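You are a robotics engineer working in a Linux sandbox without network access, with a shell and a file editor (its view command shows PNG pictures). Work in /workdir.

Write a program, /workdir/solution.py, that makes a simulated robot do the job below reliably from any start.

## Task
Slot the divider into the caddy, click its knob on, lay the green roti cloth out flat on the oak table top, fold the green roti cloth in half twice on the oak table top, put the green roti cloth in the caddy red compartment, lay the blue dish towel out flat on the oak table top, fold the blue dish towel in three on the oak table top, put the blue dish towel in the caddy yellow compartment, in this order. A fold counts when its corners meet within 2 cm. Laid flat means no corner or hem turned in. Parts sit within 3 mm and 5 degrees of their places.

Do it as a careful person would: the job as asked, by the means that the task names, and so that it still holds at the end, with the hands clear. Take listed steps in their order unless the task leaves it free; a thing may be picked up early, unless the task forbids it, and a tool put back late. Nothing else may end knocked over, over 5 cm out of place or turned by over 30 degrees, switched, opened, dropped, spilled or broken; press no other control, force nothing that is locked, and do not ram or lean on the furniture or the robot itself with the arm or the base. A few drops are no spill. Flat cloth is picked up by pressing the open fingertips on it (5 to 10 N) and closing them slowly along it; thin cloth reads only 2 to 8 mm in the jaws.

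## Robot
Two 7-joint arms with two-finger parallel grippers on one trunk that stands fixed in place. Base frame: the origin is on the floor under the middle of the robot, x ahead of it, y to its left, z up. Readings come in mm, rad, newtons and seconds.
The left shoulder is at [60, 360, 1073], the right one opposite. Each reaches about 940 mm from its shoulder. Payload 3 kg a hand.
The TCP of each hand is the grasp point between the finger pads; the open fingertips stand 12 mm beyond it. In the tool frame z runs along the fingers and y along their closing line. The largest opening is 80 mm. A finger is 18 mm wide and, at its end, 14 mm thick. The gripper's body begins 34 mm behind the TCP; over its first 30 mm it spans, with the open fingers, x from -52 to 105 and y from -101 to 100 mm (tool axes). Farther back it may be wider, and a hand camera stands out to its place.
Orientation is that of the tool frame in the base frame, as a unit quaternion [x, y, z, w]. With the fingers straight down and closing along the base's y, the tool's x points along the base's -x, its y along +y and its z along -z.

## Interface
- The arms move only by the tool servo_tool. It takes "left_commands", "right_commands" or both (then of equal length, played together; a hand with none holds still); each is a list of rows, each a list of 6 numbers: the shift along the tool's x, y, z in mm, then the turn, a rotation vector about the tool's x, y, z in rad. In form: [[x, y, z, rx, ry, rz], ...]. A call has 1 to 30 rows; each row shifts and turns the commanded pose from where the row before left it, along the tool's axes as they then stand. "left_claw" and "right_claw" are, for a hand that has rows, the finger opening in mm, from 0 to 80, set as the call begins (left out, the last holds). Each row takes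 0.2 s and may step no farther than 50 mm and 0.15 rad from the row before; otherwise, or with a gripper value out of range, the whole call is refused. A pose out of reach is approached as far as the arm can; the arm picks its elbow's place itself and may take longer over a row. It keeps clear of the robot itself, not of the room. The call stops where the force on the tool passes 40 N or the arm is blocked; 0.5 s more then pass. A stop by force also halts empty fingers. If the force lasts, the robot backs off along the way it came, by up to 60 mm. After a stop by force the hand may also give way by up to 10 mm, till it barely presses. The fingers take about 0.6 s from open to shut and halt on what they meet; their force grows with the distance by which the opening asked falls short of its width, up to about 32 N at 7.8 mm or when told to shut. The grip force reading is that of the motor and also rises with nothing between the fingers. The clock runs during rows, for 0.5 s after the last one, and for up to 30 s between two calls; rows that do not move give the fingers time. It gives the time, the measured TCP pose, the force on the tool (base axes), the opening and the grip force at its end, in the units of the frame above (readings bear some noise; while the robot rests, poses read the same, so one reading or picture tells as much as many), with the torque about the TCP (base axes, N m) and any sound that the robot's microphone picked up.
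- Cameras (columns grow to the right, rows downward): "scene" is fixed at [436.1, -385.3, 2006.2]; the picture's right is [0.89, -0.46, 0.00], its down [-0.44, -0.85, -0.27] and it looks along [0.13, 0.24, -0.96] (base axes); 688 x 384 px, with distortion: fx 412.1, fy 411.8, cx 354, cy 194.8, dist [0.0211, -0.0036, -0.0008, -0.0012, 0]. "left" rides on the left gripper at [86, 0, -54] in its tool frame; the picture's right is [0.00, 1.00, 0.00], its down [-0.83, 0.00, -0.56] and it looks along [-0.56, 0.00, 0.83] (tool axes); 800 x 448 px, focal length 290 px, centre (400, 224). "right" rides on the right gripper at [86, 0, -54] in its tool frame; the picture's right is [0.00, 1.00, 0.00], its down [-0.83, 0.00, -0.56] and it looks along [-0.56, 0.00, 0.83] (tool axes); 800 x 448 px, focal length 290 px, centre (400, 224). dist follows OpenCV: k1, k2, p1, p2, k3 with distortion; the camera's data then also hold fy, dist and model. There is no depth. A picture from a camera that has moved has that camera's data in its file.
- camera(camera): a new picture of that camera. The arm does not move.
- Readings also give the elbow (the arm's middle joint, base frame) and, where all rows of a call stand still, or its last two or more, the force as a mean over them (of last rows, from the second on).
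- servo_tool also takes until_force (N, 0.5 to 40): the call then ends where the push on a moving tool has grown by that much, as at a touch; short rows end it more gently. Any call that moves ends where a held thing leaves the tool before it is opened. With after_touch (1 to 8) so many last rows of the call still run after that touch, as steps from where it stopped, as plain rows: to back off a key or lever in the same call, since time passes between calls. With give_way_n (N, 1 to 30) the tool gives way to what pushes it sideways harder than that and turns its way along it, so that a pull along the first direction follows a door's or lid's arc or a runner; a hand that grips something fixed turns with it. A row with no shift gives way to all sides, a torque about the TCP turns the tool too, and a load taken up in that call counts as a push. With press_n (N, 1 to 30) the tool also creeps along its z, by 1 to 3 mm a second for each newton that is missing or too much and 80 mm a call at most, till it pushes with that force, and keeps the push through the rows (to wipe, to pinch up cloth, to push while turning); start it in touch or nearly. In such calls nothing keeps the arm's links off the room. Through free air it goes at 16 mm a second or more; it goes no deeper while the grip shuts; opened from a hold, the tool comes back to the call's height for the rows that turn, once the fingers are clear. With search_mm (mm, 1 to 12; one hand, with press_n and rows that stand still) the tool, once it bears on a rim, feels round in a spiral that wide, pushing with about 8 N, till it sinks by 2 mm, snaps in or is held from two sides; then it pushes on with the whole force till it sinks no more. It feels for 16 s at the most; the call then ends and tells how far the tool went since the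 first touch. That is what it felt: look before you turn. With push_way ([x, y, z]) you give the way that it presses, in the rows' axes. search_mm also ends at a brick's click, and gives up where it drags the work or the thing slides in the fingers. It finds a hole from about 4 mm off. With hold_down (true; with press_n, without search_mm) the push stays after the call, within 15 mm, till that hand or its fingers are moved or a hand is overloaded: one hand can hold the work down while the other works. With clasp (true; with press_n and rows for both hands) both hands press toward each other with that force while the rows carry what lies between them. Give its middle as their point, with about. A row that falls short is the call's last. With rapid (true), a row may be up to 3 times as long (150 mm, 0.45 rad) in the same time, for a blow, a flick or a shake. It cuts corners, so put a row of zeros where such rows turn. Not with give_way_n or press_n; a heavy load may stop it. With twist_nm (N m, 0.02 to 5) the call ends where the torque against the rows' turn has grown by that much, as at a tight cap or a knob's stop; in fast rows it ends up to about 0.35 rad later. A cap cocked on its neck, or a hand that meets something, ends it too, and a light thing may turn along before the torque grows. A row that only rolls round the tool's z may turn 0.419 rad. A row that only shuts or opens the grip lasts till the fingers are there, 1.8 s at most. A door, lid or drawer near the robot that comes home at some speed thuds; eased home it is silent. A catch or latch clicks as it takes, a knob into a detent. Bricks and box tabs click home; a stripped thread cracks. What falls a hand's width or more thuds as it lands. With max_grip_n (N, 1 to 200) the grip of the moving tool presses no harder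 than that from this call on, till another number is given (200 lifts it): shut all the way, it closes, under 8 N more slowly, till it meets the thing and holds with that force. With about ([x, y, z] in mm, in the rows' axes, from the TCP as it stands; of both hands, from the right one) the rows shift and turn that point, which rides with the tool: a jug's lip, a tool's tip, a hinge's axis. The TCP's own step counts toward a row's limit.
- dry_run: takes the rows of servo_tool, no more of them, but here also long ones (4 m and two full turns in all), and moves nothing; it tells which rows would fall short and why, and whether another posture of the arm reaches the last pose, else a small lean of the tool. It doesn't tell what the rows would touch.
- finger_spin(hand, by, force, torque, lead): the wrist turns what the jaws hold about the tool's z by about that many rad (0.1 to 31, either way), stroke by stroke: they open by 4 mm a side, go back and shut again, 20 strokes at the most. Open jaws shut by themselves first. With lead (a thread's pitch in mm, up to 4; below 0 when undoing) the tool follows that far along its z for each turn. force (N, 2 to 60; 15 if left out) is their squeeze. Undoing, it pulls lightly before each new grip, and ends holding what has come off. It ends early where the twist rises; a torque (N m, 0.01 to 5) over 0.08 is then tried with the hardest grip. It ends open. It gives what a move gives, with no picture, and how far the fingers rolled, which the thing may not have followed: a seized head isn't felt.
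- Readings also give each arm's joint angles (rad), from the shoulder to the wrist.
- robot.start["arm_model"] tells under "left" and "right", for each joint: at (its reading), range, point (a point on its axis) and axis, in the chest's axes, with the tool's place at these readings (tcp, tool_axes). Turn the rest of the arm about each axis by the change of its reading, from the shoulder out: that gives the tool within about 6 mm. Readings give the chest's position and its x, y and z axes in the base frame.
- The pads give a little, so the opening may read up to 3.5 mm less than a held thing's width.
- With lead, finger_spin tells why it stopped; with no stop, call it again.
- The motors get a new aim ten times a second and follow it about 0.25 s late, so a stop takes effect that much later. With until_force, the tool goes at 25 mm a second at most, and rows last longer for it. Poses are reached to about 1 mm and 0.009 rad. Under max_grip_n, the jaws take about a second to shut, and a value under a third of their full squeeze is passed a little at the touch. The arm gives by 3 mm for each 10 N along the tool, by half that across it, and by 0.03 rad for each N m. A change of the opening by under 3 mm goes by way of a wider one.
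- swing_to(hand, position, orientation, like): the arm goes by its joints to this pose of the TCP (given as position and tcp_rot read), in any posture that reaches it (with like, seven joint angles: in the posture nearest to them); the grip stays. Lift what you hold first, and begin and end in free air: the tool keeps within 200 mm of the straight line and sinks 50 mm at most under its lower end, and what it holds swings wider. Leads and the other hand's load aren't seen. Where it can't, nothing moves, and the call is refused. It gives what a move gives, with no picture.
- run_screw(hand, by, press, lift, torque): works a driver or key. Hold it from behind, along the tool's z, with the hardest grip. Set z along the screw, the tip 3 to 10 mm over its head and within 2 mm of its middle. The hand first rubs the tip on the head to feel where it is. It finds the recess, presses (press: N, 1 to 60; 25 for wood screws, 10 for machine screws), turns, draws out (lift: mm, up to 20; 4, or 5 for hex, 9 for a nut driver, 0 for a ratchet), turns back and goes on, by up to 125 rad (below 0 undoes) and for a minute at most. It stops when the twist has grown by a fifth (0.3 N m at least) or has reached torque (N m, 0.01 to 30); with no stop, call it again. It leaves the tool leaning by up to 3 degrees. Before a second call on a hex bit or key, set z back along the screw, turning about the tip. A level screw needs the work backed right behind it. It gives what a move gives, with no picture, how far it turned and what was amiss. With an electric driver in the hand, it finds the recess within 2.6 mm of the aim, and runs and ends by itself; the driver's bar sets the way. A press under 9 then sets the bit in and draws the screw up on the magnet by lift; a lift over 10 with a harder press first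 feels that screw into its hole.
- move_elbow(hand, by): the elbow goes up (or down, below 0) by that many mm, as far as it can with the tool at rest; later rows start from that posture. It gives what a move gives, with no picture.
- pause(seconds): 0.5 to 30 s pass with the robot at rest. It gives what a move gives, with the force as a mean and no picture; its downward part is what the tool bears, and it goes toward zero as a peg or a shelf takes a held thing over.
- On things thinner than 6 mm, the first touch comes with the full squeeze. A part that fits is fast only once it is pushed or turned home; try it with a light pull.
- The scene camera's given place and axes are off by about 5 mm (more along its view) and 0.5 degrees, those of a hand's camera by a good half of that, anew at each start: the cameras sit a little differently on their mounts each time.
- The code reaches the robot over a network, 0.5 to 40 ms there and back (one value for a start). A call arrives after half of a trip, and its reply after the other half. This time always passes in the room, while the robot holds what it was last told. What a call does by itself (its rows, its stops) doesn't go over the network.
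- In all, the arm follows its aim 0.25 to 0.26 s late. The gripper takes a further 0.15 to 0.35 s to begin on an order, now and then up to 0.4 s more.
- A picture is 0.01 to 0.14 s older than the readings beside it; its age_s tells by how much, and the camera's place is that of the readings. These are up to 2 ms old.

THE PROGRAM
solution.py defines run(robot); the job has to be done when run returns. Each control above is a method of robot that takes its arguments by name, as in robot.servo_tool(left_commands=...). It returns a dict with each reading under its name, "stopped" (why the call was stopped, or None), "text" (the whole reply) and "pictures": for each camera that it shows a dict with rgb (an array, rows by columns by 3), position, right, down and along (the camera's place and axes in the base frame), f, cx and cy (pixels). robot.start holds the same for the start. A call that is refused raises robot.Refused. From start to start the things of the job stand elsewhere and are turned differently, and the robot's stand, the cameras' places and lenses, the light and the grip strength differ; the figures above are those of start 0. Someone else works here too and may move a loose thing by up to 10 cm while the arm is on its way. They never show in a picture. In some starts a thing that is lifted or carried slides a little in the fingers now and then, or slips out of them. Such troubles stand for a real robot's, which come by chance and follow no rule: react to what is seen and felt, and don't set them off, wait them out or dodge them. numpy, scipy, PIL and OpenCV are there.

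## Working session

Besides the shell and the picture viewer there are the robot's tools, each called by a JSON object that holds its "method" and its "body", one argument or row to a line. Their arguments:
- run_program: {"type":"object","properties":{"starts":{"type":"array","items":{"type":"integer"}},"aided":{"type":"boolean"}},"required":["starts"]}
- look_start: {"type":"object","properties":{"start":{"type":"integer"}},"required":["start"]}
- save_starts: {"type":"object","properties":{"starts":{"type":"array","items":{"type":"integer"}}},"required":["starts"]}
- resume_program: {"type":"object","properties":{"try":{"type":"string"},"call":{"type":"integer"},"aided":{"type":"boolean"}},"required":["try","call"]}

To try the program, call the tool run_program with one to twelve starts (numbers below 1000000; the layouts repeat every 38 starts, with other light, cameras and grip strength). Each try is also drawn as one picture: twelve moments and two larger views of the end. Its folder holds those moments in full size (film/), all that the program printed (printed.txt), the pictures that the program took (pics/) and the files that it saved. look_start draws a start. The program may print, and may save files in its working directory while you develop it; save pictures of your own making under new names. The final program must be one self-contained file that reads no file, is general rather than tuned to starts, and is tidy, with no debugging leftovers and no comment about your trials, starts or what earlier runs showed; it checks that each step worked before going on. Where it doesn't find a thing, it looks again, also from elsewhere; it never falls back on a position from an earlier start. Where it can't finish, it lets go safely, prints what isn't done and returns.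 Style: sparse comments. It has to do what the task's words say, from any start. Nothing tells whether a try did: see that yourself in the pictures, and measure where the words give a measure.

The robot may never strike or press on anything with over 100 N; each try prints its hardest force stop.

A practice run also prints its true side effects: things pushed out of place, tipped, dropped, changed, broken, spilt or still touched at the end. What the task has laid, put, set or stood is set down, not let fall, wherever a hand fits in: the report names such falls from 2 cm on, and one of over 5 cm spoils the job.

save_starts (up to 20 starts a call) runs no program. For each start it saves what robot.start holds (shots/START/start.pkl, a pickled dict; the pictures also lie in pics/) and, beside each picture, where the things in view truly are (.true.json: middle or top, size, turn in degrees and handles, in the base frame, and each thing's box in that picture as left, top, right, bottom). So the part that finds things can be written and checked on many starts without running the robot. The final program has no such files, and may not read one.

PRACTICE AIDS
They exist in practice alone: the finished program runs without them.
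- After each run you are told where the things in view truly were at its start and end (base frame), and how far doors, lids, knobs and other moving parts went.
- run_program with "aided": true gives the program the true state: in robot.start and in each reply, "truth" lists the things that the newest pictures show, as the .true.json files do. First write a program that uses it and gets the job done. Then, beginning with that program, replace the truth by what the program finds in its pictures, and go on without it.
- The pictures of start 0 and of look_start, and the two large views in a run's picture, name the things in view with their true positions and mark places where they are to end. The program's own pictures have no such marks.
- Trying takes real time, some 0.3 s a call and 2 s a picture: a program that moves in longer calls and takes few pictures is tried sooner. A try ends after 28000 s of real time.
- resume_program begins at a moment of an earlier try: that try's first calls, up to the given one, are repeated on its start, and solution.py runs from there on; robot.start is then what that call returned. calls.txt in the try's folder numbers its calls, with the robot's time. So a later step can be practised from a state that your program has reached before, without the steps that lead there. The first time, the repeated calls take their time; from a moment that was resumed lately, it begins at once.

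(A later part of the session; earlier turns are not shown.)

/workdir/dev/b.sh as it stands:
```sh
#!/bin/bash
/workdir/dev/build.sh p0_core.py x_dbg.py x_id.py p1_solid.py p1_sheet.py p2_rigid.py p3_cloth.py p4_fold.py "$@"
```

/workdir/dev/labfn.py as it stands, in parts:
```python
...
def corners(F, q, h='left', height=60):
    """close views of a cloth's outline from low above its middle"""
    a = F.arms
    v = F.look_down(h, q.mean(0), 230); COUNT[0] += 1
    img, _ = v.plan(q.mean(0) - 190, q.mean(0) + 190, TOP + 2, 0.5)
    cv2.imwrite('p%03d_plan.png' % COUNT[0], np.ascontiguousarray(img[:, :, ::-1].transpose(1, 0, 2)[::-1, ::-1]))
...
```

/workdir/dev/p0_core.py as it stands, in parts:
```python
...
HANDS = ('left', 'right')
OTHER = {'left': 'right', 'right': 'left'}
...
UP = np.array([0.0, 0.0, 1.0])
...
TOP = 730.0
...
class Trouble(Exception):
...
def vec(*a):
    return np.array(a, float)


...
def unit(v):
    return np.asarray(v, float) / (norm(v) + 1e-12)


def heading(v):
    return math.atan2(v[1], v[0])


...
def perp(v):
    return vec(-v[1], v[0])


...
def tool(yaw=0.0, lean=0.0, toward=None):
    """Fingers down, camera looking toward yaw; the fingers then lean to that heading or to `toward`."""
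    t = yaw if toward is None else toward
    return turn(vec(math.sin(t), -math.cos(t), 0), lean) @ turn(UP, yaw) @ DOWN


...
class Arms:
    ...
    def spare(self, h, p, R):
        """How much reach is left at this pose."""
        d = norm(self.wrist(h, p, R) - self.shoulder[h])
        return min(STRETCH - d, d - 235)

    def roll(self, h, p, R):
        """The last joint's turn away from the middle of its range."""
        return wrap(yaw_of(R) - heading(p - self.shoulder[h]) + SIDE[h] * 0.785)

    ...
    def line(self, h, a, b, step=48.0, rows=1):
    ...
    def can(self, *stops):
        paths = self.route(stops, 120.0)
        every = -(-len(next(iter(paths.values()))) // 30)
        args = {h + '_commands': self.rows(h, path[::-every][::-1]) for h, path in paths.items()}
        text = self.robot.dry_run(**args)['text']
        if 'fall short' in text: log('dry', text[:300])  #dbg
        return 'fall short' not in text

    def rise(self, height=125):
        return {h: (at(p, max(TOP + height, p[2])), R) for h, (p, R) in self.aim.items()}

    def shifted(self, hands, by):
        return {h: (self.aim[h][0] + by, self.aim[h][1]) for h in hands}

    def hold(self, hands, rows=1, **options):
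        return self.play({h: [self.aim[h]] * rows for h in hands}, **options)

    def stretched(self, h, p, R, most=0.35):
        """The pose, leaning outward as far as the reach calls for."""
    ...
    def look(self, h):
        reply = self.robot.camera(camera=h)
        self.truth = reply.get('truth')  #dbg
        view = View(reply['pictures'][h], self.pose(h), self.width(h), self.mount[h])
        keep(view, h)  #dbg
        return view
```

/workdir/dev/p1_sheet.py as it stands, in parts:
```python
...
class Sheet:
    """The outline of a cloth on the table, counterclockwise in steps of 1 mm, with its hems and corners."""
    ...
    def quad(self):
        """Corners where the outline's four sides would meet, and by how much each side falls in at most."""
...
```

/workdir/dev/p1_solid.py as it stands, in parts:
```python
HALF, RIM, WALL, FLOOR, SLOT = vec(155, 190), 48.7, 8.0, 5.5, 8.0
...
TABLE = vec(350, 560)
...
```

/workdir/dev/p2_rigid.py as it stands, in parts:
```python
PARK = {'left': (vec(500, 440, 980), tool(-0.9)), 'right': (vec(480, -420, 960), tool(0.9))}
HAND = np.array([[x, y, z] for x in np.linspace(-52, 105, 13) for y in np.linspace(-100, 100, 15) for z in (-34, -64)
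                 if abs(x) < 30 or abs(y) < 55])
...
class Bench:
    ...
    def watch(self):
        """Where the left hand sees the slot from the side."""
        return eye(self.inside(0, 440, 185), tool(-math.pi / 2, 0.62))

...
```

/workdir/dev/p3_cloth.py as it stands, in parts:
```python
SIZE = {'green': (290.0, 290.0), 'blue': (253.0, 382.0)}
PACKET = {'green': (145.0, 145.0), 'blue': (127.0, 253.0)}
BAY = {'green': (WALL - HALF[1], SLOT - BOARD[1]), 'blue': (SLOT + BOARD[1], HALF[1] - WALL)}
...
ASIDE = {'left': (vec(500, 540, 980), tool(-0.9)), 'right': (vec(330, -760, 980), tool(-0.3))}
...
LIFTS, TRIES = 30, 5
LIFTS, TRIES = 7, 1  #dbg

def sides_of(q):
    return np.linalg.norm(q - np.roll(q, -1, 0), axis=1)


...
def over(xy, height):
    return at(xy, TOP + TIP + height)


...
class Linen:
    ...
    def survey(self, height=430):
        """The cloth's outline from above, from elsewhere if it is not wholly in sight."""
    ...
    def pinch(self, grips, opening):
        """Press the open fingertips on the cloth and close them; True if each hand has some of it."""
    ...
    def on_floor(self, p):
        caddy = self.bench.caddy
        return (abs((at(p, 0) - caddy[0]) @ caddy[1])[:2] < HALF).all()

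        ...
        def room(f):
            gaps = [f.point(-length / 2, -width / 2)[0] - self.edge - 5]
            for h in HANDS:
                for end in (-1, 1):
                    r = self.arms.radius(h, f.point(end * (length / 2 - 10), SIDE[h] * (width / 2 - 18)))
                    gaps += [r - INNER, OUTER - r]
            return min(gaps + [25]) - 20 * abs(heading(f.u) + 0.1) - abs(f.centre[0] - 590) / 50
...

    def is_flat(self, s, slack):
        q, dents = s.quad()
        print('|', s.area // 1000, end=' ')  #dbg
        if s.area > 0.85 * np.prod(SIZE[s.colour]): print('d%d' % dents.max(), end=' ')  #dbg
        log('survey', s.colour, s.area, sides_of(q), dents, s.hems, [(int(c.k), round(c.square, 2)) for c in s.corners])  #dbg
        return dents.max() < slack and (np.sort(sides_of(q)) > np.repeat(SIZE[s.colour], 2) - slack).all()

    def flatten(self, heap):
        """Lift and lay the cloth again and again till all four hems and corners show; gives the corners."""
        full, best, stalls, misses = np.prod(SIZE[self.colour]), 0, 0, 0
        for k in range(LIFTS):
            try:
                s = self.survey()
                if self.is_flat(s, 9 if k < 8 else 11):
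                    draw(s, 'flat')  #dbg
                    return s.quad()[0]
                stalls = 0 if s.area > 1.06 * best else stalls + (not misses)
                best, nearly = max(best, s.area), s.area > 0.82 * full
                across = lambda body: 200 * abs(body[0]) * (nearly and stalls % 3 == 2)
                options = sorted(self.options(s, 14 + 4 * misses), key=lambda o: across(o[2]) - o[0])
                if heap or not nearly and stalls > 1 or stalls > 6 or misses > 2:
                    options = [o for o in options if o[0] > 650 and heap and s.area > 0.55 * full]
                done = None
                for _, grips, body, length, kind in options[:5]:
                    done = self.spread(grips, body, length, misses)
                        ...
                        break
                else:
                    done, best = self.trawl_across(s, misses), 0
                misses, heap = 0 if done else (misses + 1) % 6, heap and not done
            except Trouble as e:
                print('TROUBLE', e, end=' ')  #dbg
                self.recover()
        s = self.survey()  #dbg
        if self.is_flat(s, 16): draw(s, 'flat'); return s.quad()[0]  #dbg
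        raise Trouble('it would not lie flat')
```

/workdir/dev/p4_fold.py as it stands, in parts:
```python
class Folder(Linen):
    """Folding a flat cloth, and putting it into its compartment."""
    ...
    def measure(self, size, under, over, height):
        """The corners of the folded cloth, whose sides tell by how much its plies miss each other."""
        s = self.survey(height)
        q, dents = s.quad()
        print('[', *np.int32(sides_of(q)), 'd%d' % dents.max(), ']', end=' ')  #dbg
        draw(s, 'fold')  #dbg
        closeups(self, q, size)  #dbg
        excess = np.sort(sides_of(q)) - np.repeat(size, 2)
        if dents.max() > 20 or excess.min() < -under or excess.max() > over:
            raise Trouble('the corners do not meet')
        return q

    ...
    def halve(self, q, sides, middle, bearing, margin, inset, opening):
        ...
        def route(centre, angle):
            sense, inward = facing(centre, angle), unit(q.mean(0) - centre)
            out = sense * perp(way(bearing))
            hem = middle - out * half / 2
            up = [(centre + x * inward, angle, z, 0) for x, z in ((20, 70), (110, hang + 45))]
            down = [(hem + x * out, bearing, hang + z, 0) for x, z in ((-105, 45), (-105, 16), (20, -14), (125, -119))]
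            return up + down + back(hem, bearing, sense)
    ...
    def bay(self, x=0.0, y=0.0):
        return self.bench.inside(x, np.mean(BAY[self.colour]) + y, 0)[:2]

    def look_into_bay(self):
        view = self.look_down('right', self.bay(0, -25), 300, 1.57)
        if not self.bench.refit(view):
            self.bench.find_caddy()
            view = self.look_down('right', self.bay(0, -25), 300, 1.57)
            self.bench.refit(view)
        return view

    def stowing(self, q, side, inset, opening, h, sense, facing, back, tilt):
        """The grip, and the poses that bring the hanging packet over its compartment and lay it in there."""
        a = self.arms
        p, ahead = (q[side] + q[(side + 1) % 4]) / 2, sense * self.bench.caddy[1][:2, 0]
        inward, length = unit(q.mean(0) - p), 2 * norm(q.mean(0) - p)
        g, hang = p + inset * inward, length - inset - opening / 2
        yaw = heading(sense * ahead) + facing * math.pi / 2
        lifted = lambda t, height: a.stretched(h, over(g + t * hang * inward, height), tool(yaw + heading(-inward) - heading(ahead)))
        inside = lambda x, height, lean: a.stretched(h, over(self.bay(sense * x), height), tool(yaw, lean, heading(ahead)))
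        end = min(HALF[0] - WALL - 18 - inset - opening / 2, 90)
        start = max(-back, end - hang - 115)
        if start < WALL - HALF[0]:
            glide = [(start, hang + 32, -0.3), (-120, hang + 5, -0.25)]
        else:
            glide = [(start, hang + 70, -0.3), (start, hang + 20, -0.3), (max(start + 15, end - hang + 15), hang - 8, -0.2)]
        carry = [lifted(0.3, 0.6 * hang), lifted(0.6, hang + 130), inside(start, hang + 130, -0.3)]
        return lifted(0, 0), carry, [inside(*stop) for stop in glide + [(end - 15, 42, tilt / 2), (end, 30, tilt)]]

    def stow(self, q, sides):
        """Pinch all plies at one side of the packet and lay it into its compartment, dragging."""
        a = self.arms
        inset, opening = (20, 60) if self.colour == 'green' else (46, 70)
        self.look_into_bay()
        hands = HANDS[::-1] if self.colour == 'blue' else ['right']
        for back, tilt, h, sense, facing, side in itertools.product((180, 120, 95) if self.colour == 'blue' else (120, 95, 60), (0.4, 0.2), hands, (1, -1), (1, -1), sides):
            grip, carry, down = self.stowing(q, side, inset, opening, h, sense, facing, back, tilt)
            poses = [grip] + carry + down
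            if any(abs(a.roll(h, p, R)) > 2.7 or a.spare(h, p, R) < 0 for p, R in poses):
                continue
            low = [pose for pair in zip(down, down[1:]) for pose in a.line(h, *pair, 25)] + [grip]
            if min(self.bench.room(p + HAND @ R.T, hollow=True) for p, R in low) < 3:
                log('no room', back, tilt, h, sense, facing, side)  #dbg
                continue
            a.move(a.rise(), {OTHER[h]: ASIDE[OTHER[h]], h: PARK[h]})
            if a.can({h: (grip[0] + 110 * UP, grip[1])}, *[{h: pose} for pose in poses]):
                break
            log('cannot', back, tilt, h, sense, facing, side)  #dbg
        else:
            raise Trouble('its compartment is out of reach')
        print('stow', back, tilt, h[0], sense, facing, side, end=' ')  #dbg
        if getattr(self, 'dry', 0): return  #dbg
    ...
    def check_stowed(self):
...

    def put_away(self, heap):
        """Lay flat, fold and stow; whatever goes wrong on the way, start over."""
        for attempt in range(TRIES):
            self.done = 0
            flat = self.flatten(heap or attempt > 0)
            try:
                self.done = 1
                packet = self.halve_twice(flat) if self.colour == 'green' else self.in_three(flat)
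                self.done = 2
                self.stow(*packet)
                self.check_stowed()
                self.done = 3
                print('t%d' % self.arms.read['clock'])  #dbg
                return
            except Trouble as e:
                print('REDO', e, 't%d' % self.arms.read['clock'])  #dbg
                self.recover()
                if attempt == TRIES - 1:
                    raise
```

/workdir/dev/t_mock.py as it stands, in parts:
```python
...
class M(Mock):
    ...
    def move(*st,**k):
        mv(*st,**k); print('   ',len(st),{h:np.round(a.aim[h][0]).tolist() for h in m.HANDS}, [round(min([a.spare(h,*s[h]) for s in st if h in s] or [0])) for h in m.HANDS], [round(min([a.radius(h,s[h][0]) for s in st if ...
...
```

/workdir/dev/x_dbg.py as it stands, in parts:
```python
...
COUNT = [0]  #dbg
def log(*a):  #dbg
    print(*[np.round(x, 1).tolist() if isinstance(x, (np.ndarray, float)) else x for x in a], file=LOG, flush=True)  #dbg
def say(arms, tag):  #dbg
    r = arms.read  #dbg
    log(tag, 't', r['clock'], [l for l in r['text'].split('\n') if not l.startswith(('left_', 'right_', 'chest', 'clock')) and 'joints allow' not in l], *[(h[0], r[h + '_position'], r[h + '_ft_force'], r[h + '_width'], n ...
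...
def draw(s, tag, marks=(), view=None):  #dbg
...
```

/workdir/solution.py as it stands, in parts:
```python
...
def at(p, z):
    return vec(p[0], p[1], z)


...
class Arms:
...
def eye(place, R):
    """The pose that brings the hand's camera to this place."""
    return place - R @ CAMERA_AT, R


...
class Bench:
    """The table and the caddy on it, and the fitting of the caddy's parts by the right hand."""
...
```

View /workdir/view/a.png

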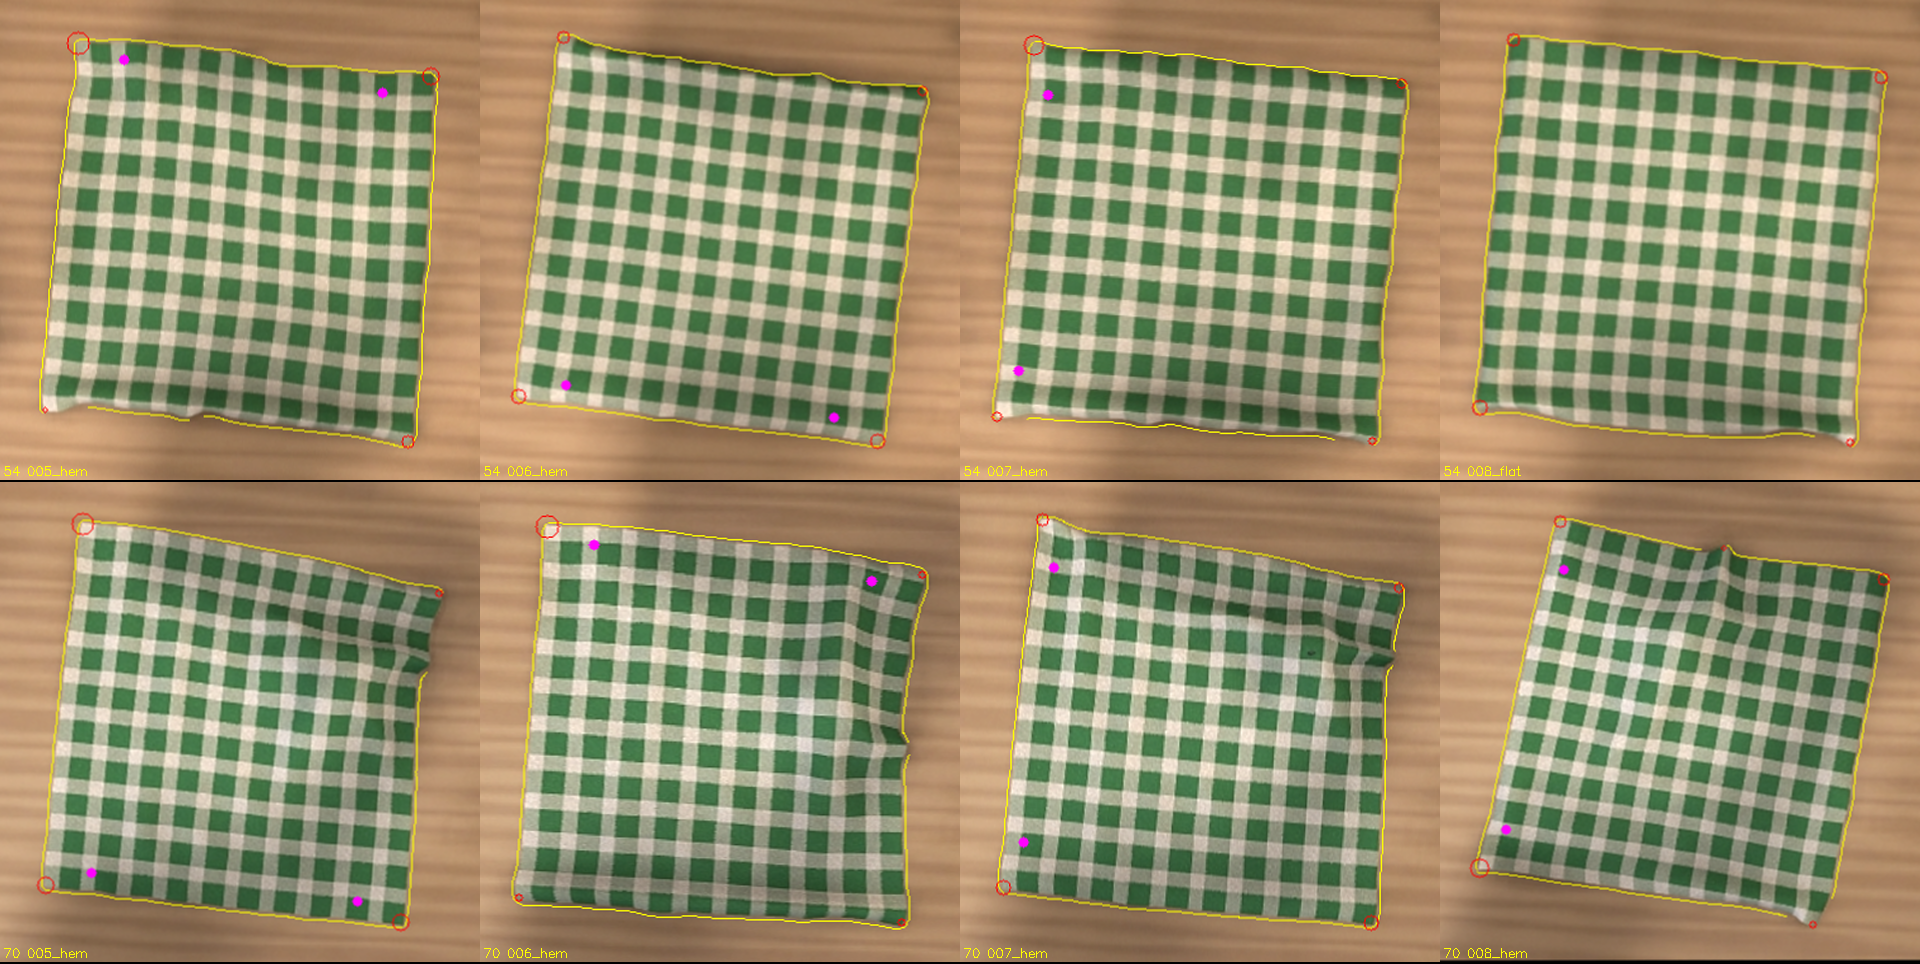

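```bash
cd /workdir; python - <<'EOF'
import re
p='dev/p4_fold.py'; s=open(p).read()
s=s.replace("for x, z in ((-105, 45), (-105, 16), (20, -14), (125, -119))]","for x, z in ((-53, 45), (-53, 16), (72, -14), (177, -119))]")
s=s.replace("""        if dents.max() > 20 or excess.min() < -under or excess.max() > over:
            raise Trouble('the corners do not meet')""","""        if dents.max() > 20 or excess.min() < -under or excess.max() > over:
            if TRIES == 1: print('BAD', end=' '); return q  #dbg
            raise Trouble('the corners do not meet')""")
a=s.index("    def stowing("); b=s.index("    def put_away(")
s=s[:a]+'''    def stowing(self, q, side, inset, opening, h, sense, facing, back, tilt):
        """The grip, and the poses that bring the hanging packet over its compartment and lay it in there."""
        a = self.arms
        p, ahead = (q[side] + q[(side + 1) % 4]) / 2, sense * self.bench.caddy[1][:2, 0]
        inward = perp(unit(q[(side + 1) % 4] - q[side]))
        g, hang = p + inset * inward, PACKET[self.colour][1] - inset - opening / 2
        yaw = heading(sense * ahead) + facing * math.pi / 2
        lifted = lambda t, height: a.stretched(h, over(g + t * hang * inward, height), tool(yaw + heading(-inward) - heading(ahead)))
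        inside = lambda x, height, lean: a.stretched(h, over(self.bay(sense * x), height), tool(yaw, lean, heading(ahead)))
        end = min(HALF[0] - WALL - 14 - inset - opening / 2, 90)
        start = max(-back, end - hang - 115)
        if start < WALL - HALF[0]:
            glide = [(start, hang + 50, -0.3), (start, hang + 6, -0.3), (-120, hang + 2, -0.25), (-65, 0.85 * hang, -0.1), (-22, 0.6 * hang, 0)]
        else:
            glide = [(start, hang + 70, -0.3), (start, hang + 20, -0.3), (max(start + 15, end - hang + 15), hang - 8, -0.2)]
        carry = [lifted(0.3, 0.6 * hang + 20 * self.on_floor(g)), lifted(0.6, hang + 130), inside(start, hang + 130, -0.3)]
        return lifted(0, 9 * self.on_floor(g)), carry, [inside(*stop) for stop in glide + [(end - 20, 46, tilt / 2), (end, 30, tilt)]]

    def stow(self, q, sides):
        """Pinch all plies at one side of the packet and lay it into its compartment, dragging; gives the way it went."""
        a = self.arms
        inset, opening = (20, 60) if self.colour == 'green' else (46, 70)
        hands = HANDS[::-1] if self.colour == 'blue' else ['right']
        for back, tilt, h, sense, facing, side in itertools.product((185, 120, 95) if self.colour == 'blue' else (120, 95, 60), (0.4, 0.2), hands, (1, -1), (1, -1), sides):
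            grip, carry, down = self.stowing(q, side, inset, opening, h, sense, facing, back, tilt)
            poses = [grip] + carry + down
            if any(abs(a.roll(h, p, R)) > 2.7 or a.spare(h, p, R) < 0 for p, R in poses):
                continue
            low = [pose for pair in zip(down, down[1:]) for pose in a.line(h, *pair, 25)] + [grip]
            if min(self.bench.room(p + HAND @ R.T, hollow=True) for p, R in low) < 3:
                log('no room', back, tilt, h, sense, facing, side)  #dbg
                continue
            a.move(a.rise(), {OTHER[h]: ASIDE[OTHER[h]], h: PARK[h]})
            if a.can({h: (grip[0] + 110 * UP, grip[1])}, *[{h: pose} for pose in poses]):
                break
            log('cannot', back, tilt, h, sense, facing, side)  #dbg
        else:
            raise Trouble('its compartment is out of reach')
        print('stow', back, tilt, h[0], sense, facing, side, end=' ')  #dbg
        self.peek = 1  #dbg
        if not self.pinch({h: (grip[0][:2], grip[1])}, opening):
            raise Trouble('the pinch missed')
        self.peek = 0  #dbg
        a.move(*[{h: pose} for pose in carry], step=28)
        a.hold([h], 3)
        if self.colour == 'blue': watch(self, h, down)  #dbg
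        else:  #dbg
          a.move(*[{h: pose} for pose in down], step=22)
        say(a, 'laid')  #dbg
        a.hold([h], 3, claw=56)
        self.last = self.bay()
        a.move(a.shifted([h], 110 * UP))
        a.move({'left': PARK['left'], 'right': PARK['right']} if h == 'right' else {'left': PARK['left']})
        return sense * self.bench.caddy[1][:2, 0]

    def stowed(self):
        """The corners of the packet in its compartment, and whether it lies as it was folded."""
        view = self.look_into_bay()
        fence = np.array([self.bench.inside(x * (HALF[0] - WALL - 2), y, 0)[:2] for x, y in zip((-1, 1, 1, -1), np.repeat(BAY[self.colour] + vec(2, -2), 2))])
        s = Sheet(view, self.colour, np.maximum(self.bay() - 300, self.table - TABLE + 10), self.bay() + 300, TOP + FLOOR + 4, fence)
        if not s.area:
            raise Trouble('it is not in its compartment')
        q, dents = s.quad()
        print('[', *np.int32(sides_of(q)), 'd%d' % dents.max(), ']', end=' ')  #dbg
        draw(s, 'stowed')  #dbg
        excess = np.sort(sides_of(q)) - np.repeat(PACKET[self.colour], 2)
        if dents.max() > 40 or excess.max() > 28:
            raise Trouble('it came unfolded')
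        return q, dents.max() < 14 and excess.min() > -20

    def put_in(self, q, sides):
        """Stow the packet; if its trailing end got tucked in, lift it by the other and lay it again."""
        self.look_into_bay()
        for _ in range(3):
            ahead = self.stow(q, sides)
            q, neat = self.stowed()
            if neat:
                return
            sides = [np.argmax((q + np.roll(q, -1, 0)) @ ahead)]
        raise Trouble('it would not lie neatly')

'''+s[b:]
s=s.replace("""                self.stow(*packet)
                self.check_stowed()
""","""                self.put_in(*packet)
""")
s=s.replace("""                if attempt == TRIES - 1:
                    raise""","""                if TRIES == 1: return  #dbg
                if attempt == TRIES - 1:
                    raise""")
open(p,'w').write(s)

p='dev/p3_cloth.py'; s=open(p).read()
a=s.index("    def is_flat("); b=s.index("                stalls = 0 if")
s=s[:a]+'''    def flatness(self, s):
        """2 if the outline has the cloth's full shape, 1 if it falls short of it by no more than a ripple, else 0."""
        q, dents = s.quad()
        sides = sides_of(q) if sides_of(q)[0] < sides_of(q)[1] else np.roll(sides_of(q), 1)
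        short = np.tile(SIZE[s.colour], 2) - sides
        print('|', s.area // 1000, end=' ')  #dbg
        if s.area > 0.85 * np.prod(SIZE[s.colour]): print('d%d s%d' % (dents.max(), short.max()), end=' ')  #dbg
        log('survey', s.colour, s.area, sides_of(q), dents, s.hems, [(int(c.k), round(c.square, 2)) for c in s.corners])  #dbg
        return int(dents.max() < 9) * (2 if short.max() < 9 else int(short.max() < 17 and (short[:2] + short[2:]).max() < 18))

    def flatten(self, heap):
        """Lift and lay the cloth again and again till all four hems and corners show; gives the corners."""
        full, best, stalls, misses, good = np.prod(SIZE[self.colour]), 0, 0, 0, 0
        for k in range(LIFTS):
            try:
                s = self.survey()
                grade = self.flatness(s)
                good += grade
                if grade and good > 1:
                    draw(s, 'flat')  #dbg
                    return s.quad()[0]
'''+s[b:]
s=s.replace("if self.is_flat(s, 16): draw(s, 'flat'); return s.quad()[0]  #dbg","if self.flatness(s) or s.area > 0.9 * full: draw(s, 'flat'); return s.quad()[0]  #dbg")
s=s.replace("LIFTS, TRIES = 7, 1  #dbg","LIFTS, TRIES = 10, 1  #dbg")
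open(p,'w').write(s)

p='dev/x_dbg.py'; s=open(p).read()
s+='''def watch(F, h, down):  #dbg
    a = F.arms  #dbg
    for part in (down[:2], down[2:4], down[4:]):  #dbg
        a.move(*[{h: pose} for pose in part], step=22)  #dbg
        COUNT[0] += 1; im = a.look(h).rgb[::-1, ::-1, ::-1]  #dbg
        cv2.imwrite('q%03d_stow.png' % COUNT[0], np.clip(im * (210 / np.percentile(im, 98)), 0, 255).astype(np.uint8))  #dbg
'''
open(p,'w').write(s)
EOF
grep -n "a.move(\*\[{h: pose} for pose in down" dev/p4_fold.py; cat dev/build.sh; cat dev/p2_rigid.py
```

```text
178:          a.move(*[{h: pose} for pose in down], step=22)
#!/bin/bash
# usage: [FINAL=1] build.sh part...
cd /workdir/dev
if [ -n "$FINAL" ]; then cat "$@" | grep -v '#dbg$' > ../solution.py; else cat "$@" > ../solution.py; fi
python -m py_compile ../solution.py && wc -l ../solution.py


PARK = {'left': (vec(500, 440, 980), tool(-0.9)), 'right': (vec(480, -420, 960), tool(0.9))}
HAND = np.array([[x, y, z] for x in np.linspace(-52, 105, 13) for y in np.linspace(-100, 100, 15) for z in (-34, -64)
                 if abs(x) < 30 or abs(y) < 55])


def eye(place, R):
    """The pose that brings the hand's camera to this place."""
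    return place - R @ CAMERA_AT, R


def lengthways(pose):
    return pose[1][:, 0] * np.sign(pose[1][1, 0])


class Bench:
    """The table and the caddy on it, and the fitting of the caddy's parts by the right hand."""

    def __init__(self, arms):
        self.arms = arms
        self.holder = self.knob = None
        self.views = []

    def inside(self, x, y, z):
        return self.caddy[0] + self.caddy[1] @ vec(x, y, z)

    def watch(self):
        """Where the left hand sees the slot from the side."""
        return eye(self.inside(0, 440, 185), tool(-math.pi / 2, 0.62))

    def find_caddy(self):
        a, above = self.arms, vec(440, -330)
        for elsewhere in (vec(600, -250), vec(400, -450), vec(450, -150), vec(600, -450)):
            a.move(a.rise(200), {'right': eye(at(above, TOP + 450), tool(0, -0.3)), 'left': eye(vec(480, 330, TOP + 470), tool(0, -0.35))}, claw=80)
            view = a.look('right')
            rough = spot_caddy(view, TOP)
            pose, share = align([view], CADDY, lambda x: nudged(rough, x[:3], UP * x[3]), vec(20, 20, 8, 0.1)) if rough else (None, 0)
            log('find caddy', share * 100, pose and pose[0])  #dbg
            if share > 0.7:
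                self.caddy = at(pose[0], TOP), pose[1]
                return view
            centred = rough and rough[0][:2] - vec(90, 0)
            above = centred if rough and norm(centred - above) > 30 else elsewhere
        raise Trouble('the caddy is not in sight')

    def survey(self):
        """Find the table and the caddy, and learn from the caddy how the hand cameras sit."""
        a = self.arms
        views = {'right': [self.find_caddy()], 'left': [a.look('left')]}
        for stop in ({'right': (self.inside(30, -110, 230), tool(1.57)), 'left': a.stretched('left', self.inside(0, 230, 250), tool(-1.57))},
                     {'right': (self.inside(60, 0, 240), tool(3.0, -0.15)), 'left': self.watch()}):
            a.move(stop)
            for h in HANDS:
                views[h].append(a.look(h))
        rough = self.caddy

        def place(x):
            for h, mount in zip(HANDS, (x[4:10], x[10:])):
                a.mount[h] = mount
                for view in views[h]:
                    view.remount(mount)
            return nudged(rough, x[:3], UP * x[3])
        spread = np.r_[10, 10, 0.1, 0.01, np.tile(np.repeat([0.6, 0.001], 3), 2)]
        self.caddy, share = align(views['left'][1:] + views['right'], CADDY, place, spread, (16, 10, 6, 4, 2.5))
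        log('caddy', self.caddy[0], yaw_of(self.caddy[1] @ DOWN) * 573, share * 100, *[m * np.repeat([1, 57.3], 3) for m in a.mount.values()])  #dbg
        if share < 0.7:
            raise Trouble('the views of the caddy do not agree')
        self.table = spot_table([views[h][0] for h in HANDS], self.caddy)
        self.views = views['right'] + views['left']
        self.knob = self.sighted(KNOB, self.views)

    def refit(self, view):
        """Follow the caddy, which slides easily; False if it is not where it was."""
        pose, share = standing([view], CADDY, self.caddy, reaches=(5, 3, 2.5))
        log('refit', pose[0] * 10, yaw_of(pose[1] @ DOWN) * 573, share * 100)  #dbg
        if share > 0.45 and (norm(pose[0] - self.caddy[0]) > 1.2 or abs(yaw_of(pose[1] @ self.caddy[1].T @ DOWN)) > 0.008):
            self.caddy = pose
        return share > 0.45

    def side_view(self):
        """The left camera's view of the slot, with the caddy found anew if it has been moved."""
        a = self.arms
        view = a.look('left')
        if not self.refit(view):
            a.move({'left': eye(vec(480, self.caddy[0][1] + 400, TOP + 430), tool(-math.pi / 2, 0))})
            above = a.look('left')
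            rough = spot_caddy(above, self.caddy[0][2])
            self.caddy = standing([above], CADDY, rough)[0] if rough else self.caddy
            a.move({'left': self.watch()})
            view = a.look('left')
            if not self.refit(view):
                raise Trouble('the caddy is lost from sight')
        return view

    def sighted(self, shape, views):
        spot, reaches = (spot_knob, (6, 4, 2.5)) if shape is KNOB else (spot_divider, (40, 20, 10, 6, 4, 2.5))
        for view in views:
            fits = [standing([view], shape, pose, reaches=reaches) for pose in spot(view, self.caddy)]
            fits = [(pose, share) for pose, share in fits if share > 0.8 and (abs(pose[0][:2] - self.table) < TABLE).all()]
            log('sighted', *[(int(100 * s), p[0].round(1).tolist()) for p, s in fits])  #dbg
            if fits:
                return max(fits, key=lambda fit: fit[1])[0]

    def search(self, shape):
        """Look for a thing that stands on the table, from one place after another."""
        a = self.arms
        for place in ((-20, -130, 340), (0, -300, 330), (0, 30, 300), (-200, -50, 400), (-200, -350, 400)):
            a.move(a.rise(), {'right': a.nearer('right', *eye(at(self.table, TOP) + place, tool(0, -0.2))), 'left': PARK['left']}, claw=80)
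            pose = self.sighted(shape, [a.look('right')])
            if pose:
                return pose
        raise Trouble('it is not standing anywhere in sight')

    def room(self, P, hollow=False):
        """How far these points stay from the table, the wall behind it and the things on it."""
        boxes = [(self.holder, vec(110, 30, -9)), (self.knob, vec(25, 25, 13))]
        parts = [((0, 0), at(HALF, RIM + 1))]
        if hollow:
            parts = [((side * (HALF[0] - 4), 0), (8, HALF[1], RIM)) for side in (-1, 1)] + [((0, side * (HALF[1] - 4)), (HALF[0], 8, RIM)) for side in (-1, 1)]
            parts += [((0, SLOT), (HALF[0], 8, FLOOR + 2 * BOARD[2])), ((0, SLOT), (18, 18, ON_PEG + 13))]
        boxes += [((self.inside(*xy, 0), self.caddy[1]), np.array(half)) for xy, half in parts]
        gaps = [P[:, 2] - TOP + 10 * hollow, self.table[0] + TABLE[0] - 5 - P[:, 0]]
        for thing, half in boxes:
            if thing:
                gaps.append((abs((P - thing[0]) @ thing[1]) * vec(1, 1, 0) + (P[:, 2:] - thing[0][2]) * UP - half).max(1))
        return np.min(gaps)

    def easiest(self, ways):
        """Of grips with their costs, the cheapest that is in reach and has room on its way in."""
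        best = math.inf, None
        for cost, p, R in sorted(ways, key=lambda w: w[0]):
            cost += max(0, 4 - self.arms.spare('right', p, R))
            if cost < best[0]:
                cost += max(0, 6 - min(self.room(p + (HAND - back * UP) @ R.T) for back in (0, 20, 40))) / 3
                best = min(best, (cost, (p, R)), key=lambda b: b[0])
        return best[1]

    def divider_grip(self, pose):
        along, ways = lengthways(pose), []
        for roll in np.arange(0, 0.7, 0.025):
            for pitch in (0, -0.1, 0.1, -0.2, 0.2):
                R = turn(along, -roll) @ turn(np.cross(UP, along), pitch) @ tool(heading(along))
                ways += [(5 * roll + abs(pitch) + abs(shift) / 90, pose[0] + shift * along + UP * (BOARD[2] - 10 + 6 * roll), R) for shift in range(-75, 76, 15)]
        return self.easiest(ways)

    def knob_grip(self, pose):
        p = pose[0] + UP * 9.5
        out = heading(p - self.arms.shoulder['right'])
        return self.easiest([(lean + abs(yaw) / 30, p, tool(out + yaw, lean, out)) for yaw in (0, -0.8, 0.8, 1.57, 2.35, math.pi)
                             for lean in (np.arange(0, 0.95, 0.05) if yaw in (0, math.pi) else [0])])

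    def take(self, shape, pose, grip, opening, width):
        """Close in on a thing, look again, grip it and ease it up; gives its pose and the hand's, or None."""
        a = self.arms
        for height in (110, 60):
            p, R = grip(pose)
            a.move(a.rise() if height > 100 else {}, {'right': (p - height * R[:, 2], R), 'left': PARK['left']}, claw=80)
            pose, share = standing([a.look('right')], shape, pose, reaches=(14, 8, 5, 3))
            log('close', pose[0] * 10, share * 100)  #dbg
            truth(a, 'near', pose)  #dbg
            if share < 0.5:
                return None
        p, R = grip(pose)
        a.move({'right': (p - 30 * R[:, 2], R)}, claw=opening)
        if a.feel({'right': (p, R)}, 6):
            a.move({'right': (p - 60 * R[:, 2], R)})
            return None
        a.steer('right', (p, R), 6)
        a.hold(['right'], 1, claw=0)
        say(a, 'gripped')  #dbg
        hand = a.pose('right')
        if abs(a.width('right') - width) < 4:
            a.play(a.route([{'right': (p - 28 * R[:, 2], R)}], 10))
            say(a, 'lifted')  #dbg
        if abs(a.width('right') - width) < 4:
            a.move({'right': (at(p - 60 * R[:, 2], TOP + 135), R)}, step=30)
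            return pose, hand

    def in_hand(self, shape, local, views, spread):
        """Where the held thing now sits in the right hand's frame."""
        hand = self.arms.pose('right')
        pose, share = edgewise(views, shape, carried(hand, local), hand[1][:, 1], spread, reaches=(16, 10, 6, 4, 2.5))
        found = carried(inverse(hand), pose)
        log('in hand', found[0] * 10, 'moved', (found[0] - local[0]) * 10, Rot.from_matrix(found[1] @ local[1].T).as_rotvec() * 573, share * 100)  #dbg
        truth(self.arms, 'held', pose)  #dbg
        return found if share > 0.25 else local

    def bringing(self, local, x, y, z, slant=np.eye(3)):
        """The right hand's pose that brings the held thing to this place in the caddy."""
        return carried((self.inside(x, y, z), self.caddy[1] @ slant), inverse(local))

    def let_go(self, opening, lower=False):
        a = self.arms
        if lower and 4 < a.width('right') < 30:
            a.feel({'right': (at(a.aim['right'][0], TOP + 20), a.aim['right'][1])}, 4)
        a.hold(['right'], 1, claw=opening)
        a.move(a.shifted(['right'], UP * 90))

    def sits(self, shape, height):
        """Whether the left camera sees this part level in the middle of the slot, at this height."""
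        self.arms.move({'left': self.watch()})
        view = self.side_view()
        home = self.inside(0, SLOT, height), self.caddy[1]
        pose, share = align([view], shape, lambda x: nudged(home, UP * x[0], home[1][:, 1] * x[1]), vec(8, 0.1), (6, 4, 2.5))
        log('sits', (pose[0] - home[0]) * 10, pose[1][2, 0] * 573, share * 100)  #dbg
        truth(self.arms, 'seated', pose)  #dbg
        return share > 0.4 and norm(pose[0] - home[0]) < 2.5 and abs(pose[1][2, 0]) < (0.15 if shape is KNOB else 0.015)

    def insert(self, local):
        """Work the near end in between its ribs, draw it up to the wall, then work the far end in."""
        a = self.arms
        sway = np.tile([0, 0.5, 1, 0.5, 0, -0.5, -1, -0.5], 2)

        def to(x, near, far, near_aside=0.0, far_aside=0.0):
            slant = turn(UP, (far_aside - near_aside) / (2 * BOARD[0])) @ turn(vec(0, 1, 0), (near - far) / (2 * BOARD[0]))
            return self.bringing(local, x, SLOT + (near_aside + far_aside) / 2, RIM + BOARD[2] + (near + far) / 2, slant)
        a.play(a.route([{'right': to(0, 55, 55), 'left': self.watch()}]))
        for attempt, bias in enumerate((0, 0, 4, -4, 7, -7)):
            a.play(a.route([{'right': to(0, 20, 20)}]))
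            if a.width('right') < 4:
                return False
            local = self.in_hand(DIVIDER, local, [self.side_view()], vec(8, 8, 0.1))
            wide = 2.5 + 0.5 * attempt
            a.play(a.route([{'right': to(2.2, 6, 12)}, {'right': to(2.2, -2, 5)}], 6))
            a.play({'right': [to(2.2, z, 5, y, y) for z, y in zip(np.linspace(-3, -11, 16), wide * sway)]
                    + [to(x, -11, 5) for x in (2.2, 0.5, -1.2)] + [to(-1.2, -11, z) for z in (2, -1)]}, until_force=20)
            say(a, 'dipped')  #dbg
            a.play(a.route([{'right': to(-1, -12, z, 0, y)} for z, y in zip(np.linspace(-3, -12, 16), bias + (wide + 0.5) * sway)] + [{'right': to(0, -14, -14)}]), until_force=20)
            say(a, 'level')  #dbg
            local = self.in_hand(DIVIDER, local, [self.side_view()], vec(8, 8, 0.1))
            p, R = carried(a.pose('right'), local)
            log('ends', p[2] + vec(-1, 1) * BOARD[0] * R[2, 0] - self.inside(0, 0, RIM + BOARD[2])[2])  #dbg
            if p[2] + BOARD[0] * abs(R[2, 0]) < self.inside(0, 0, RIM + BOARD[2] - 8)[2]:
                bottom = to(0, FLOOR - RIM, FLOOR - RIM)
                for newtons in (6, 10, 15):
                    a.feel({'right': (bottom[0] - 2 * UP, bottom[1])}, newtons, 5)
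                    say(a, 'down')  #dbg
                    if a.pose('right')[0][2] < bottom[0][2] + 2.5:
                        return True
            print('RETRY', end=' ')  #dbg
        return False

    def slot_divider(self):
        pose = self.sighted(DIVIDER_ON_OAK, self.views)
        for _ in range(4):
            taken = self.take(DIVIDER_ON_OAK, pose or self.search(DIVIDER_ON_OAK), self.divider_grip, 36, 8)
            if taken:
                self.holder, (p, R) = taken
                along = lengthways(self.holder)
                upright = turn(along, -math.asin(R[2, 1] * np.sign(np.cross(UP, along) @ R[:, 1]))) @ R
                local = carried(inverse((p, upright)), (self.holder[0], turn(UP, heading(along))))
                self.arms.play(self.arms.route([{'right': self.arms.nearer('right', at(self.arms.aim['right'][0], TOP + 150), upright)}]))
                self.insert((local[0] * vec(1, 0, 1), local[1]))
            self.let_go(36, lower=bool(taken) and self.arms.pose('right')[0][2] > TOP + 60)
            if taken and self.sits(DIVIDER, FLOOR + BOARD[2]):
                return
            print('AGAIN', end=' ')  #dbg
            pose = None
        raise Trouble('it would not go in')

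    def push_on(self, local):
        """Bring the knob over the peg and push till it clicks."""
        a = self.arms
        for dx, dy in ((0, 0), (0, 0), (2, 0), (-2, 0), (0, 2), (0, -2)):
            to = lambda z: self.bringing(local, dx, SLOT + dy, ON_PEG + z)
            a.play(a.route([{'right': to(30), 'left': self.watch()}]))
            if a.width('right') < 18:
                return False
            local = self.in_hand(KNOB, local, [self.side_view(), a.look('right')], vec(2, 2, 0.02))
            a.play(a.route([{'right': to(16)}], 6))
            for newtons in (6, 14):
                a.steer('right', to(-3), newtons)
                say(a, 'push')  #dbg
                if 'snap' in a.read['text']:
                    return True
                if a.pose('right')[0][2] > to(6)[0][2]:
                    break
            print('RETRY', end=' ')  #dbg
        return False

    def click_knob(self):
        pose, self.knob = self.knob, None
        for _ in range(4):
            taken = self.take(KNOB, pose or self.search(KNOB), self.knob_grip, 48, 24.5)
            clicked = False
            if taken:
                pose, hand = taken
                local = carried(inverse(hand), (pose[0], turn(UP, wrap(yaw_of(hand[1]), math.pi))))
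                clicked = self.push_on((local[0] * vec(1, 0, 1), local[1]))
            self.let_go(50, lower=bool(taken) and not clicked)
            if taken and self.sits(KNOB, ON_PEG) or clicked:
                return
            print('AGAIN', end=' ')  #dbg
            pose = None
        raise Trouble('it would not click on')
```

```bash
cd /workdir; python - <<'EOF'
p='dev/p4_fold.py'; s=open(p).read()
s=s.replace("""        if self.colour == 'blue': watch(self, h, down)  #dbg
        else:  #dbg
          a.move(""","""        if self.colour == 'blue': watch(self, h, down); down = down[-1:]  #dbg
        a.move(""")
open(p,'w').write(s)
EOF
dev/b.sh p5_main.py; python -m pyflakes solution.py 2>/dev/null | head; python dev/t_mock.py 2>&1 | cut -c1-150 | head -14
cat > dev/t_mock2.py <<'EOF'
exec(open('/workdir/dev/t_mock.py').read().split('for sid in')[0])
for sid in (0,29,26,3,4):
  for col in ('green','blue'):
    r=M(sid,[]); a=m.Arms(r); b=m.Bench(a)
    T={t['name']:t for t in r.start['truth']}
    c=np.array(T['linen caddy']['centre']); b.caddy=(m.at(c,m.TOP),np.eye(3)); b.table=c[:2]+[150,328]; b.holder=None
    G=m.Folder(b,col)
    G.pinch=lambda grips,o: (a.move(a.rise(),{h:(m.over(p,3),R) for h,(p,R) in grips.items()},claw=1), True)[-1]
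    W,L=m.PACKET[col]
    box=lambda c,u,v: np.array([c+[x*u/2,y*v/2] for x,y in((-1,-1),(1,-1),(1,1),(-1,1))])
    q=box(np.array([560,G.border+120]),W,L)
    try:
        ahead=G.stow(q,[0,2] if col=='blue' else [1]); q=box(G.bay(),L,W); G.stow(q,[np.argmax((q+np.roll(q,-1,0))@ahead)]); print(sid,col)
    except m.Trouble as e: print(sid,col,e)
EOF
python dev/t_mock2.py
```

```text
1567 ../solution.py
== 0 [680. -50.] [[431.0, -31.0], [720.0, -60.0], [749.0, 229.0], [460.0, 258.0]]
    2 {'left': [731.0, 192.0, 745.0], 'right': [710.0, -21.0, 745.0]} [92, 52] [585, 541]
{'left': array([731., 192.]), 'right': array([710., -21.])}
w 3.3 3.3     13 {'left': [692.0, -60.0, 1043.0], 'right': [480.0, -71.0, 1043.0]} [11, 77] [583, 510]
    3 {'left': [681.0, 170.0, 879.0], 'right': [469.0, 159.0, 879.0]} [7, 157] [649, 510]
UNSEEN UNSEEN     5 {'left': [688.0, 25.0, 767.0], 'right': [476.0, 14.0, 767.0]} [79, 180] [660, 560]
    2 {'left': [448.0, 112.0, 745.0], 'right': [454.0, -5.0, 745.0]} [96, 191] [461, 530]
{'left': array([448., 112.]), 'right': array([454.,  -5.])}
w 3.3 3.3     3 {'left': [450.0, 68.0, 1039.0], 'right': [450.0, -48.0, 1039.0]} [158, 149] [478, 499]
    3 {'left': [680.0, 68.0, 875.0], 'right': [680.0, -48.0, 875.0]} [111, 102] [487, 499]
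UNSEEN UNSEEN     5 {'left': [538.0, 68.0, 767.0], 'right': [538.0, -48.0, 767.0]} [133, 124] [561, 571]
(array([[502.5, -62.5],
       [647.5, -62.5],
       [647.5,  82.5],
stow 120 0.4 r 1 1 1 stow 120 0.4 r 1 1 1 0 green
stow 185 0.4 r 1 -1 0 stow 185 0.4 r 1 -1 1 0 blue
stow 120 0.4 r 1 1 1 stow 120 0.4 r 1 1 1 29 green
stow 185 0.4 r 1 -1 0 stow 185 0.4 r 1 -1 1 29 blue
stow 120 0.4 r 1 1 1 stow 120 0.4 r 1 1 1 26 green
stow 185 0.4 r -1 -1 0 stow 185 0.4 r -1 -1 3 26 blue
stow 120 0.4 r 1 1 1 stow 120 0.4 r 1 1 1 3 green
stow 185 0.4 r 1 -1 0 stow 185 0.4 r 1 -1 1 3 blue
stow 120 0.4 r 1 1 1 stow 120 0.4 r 1 1 1 4 green
stow 185 0.4 r -1 -1 0 stow 185 0.4 l -1 -1 3 4 blue
```

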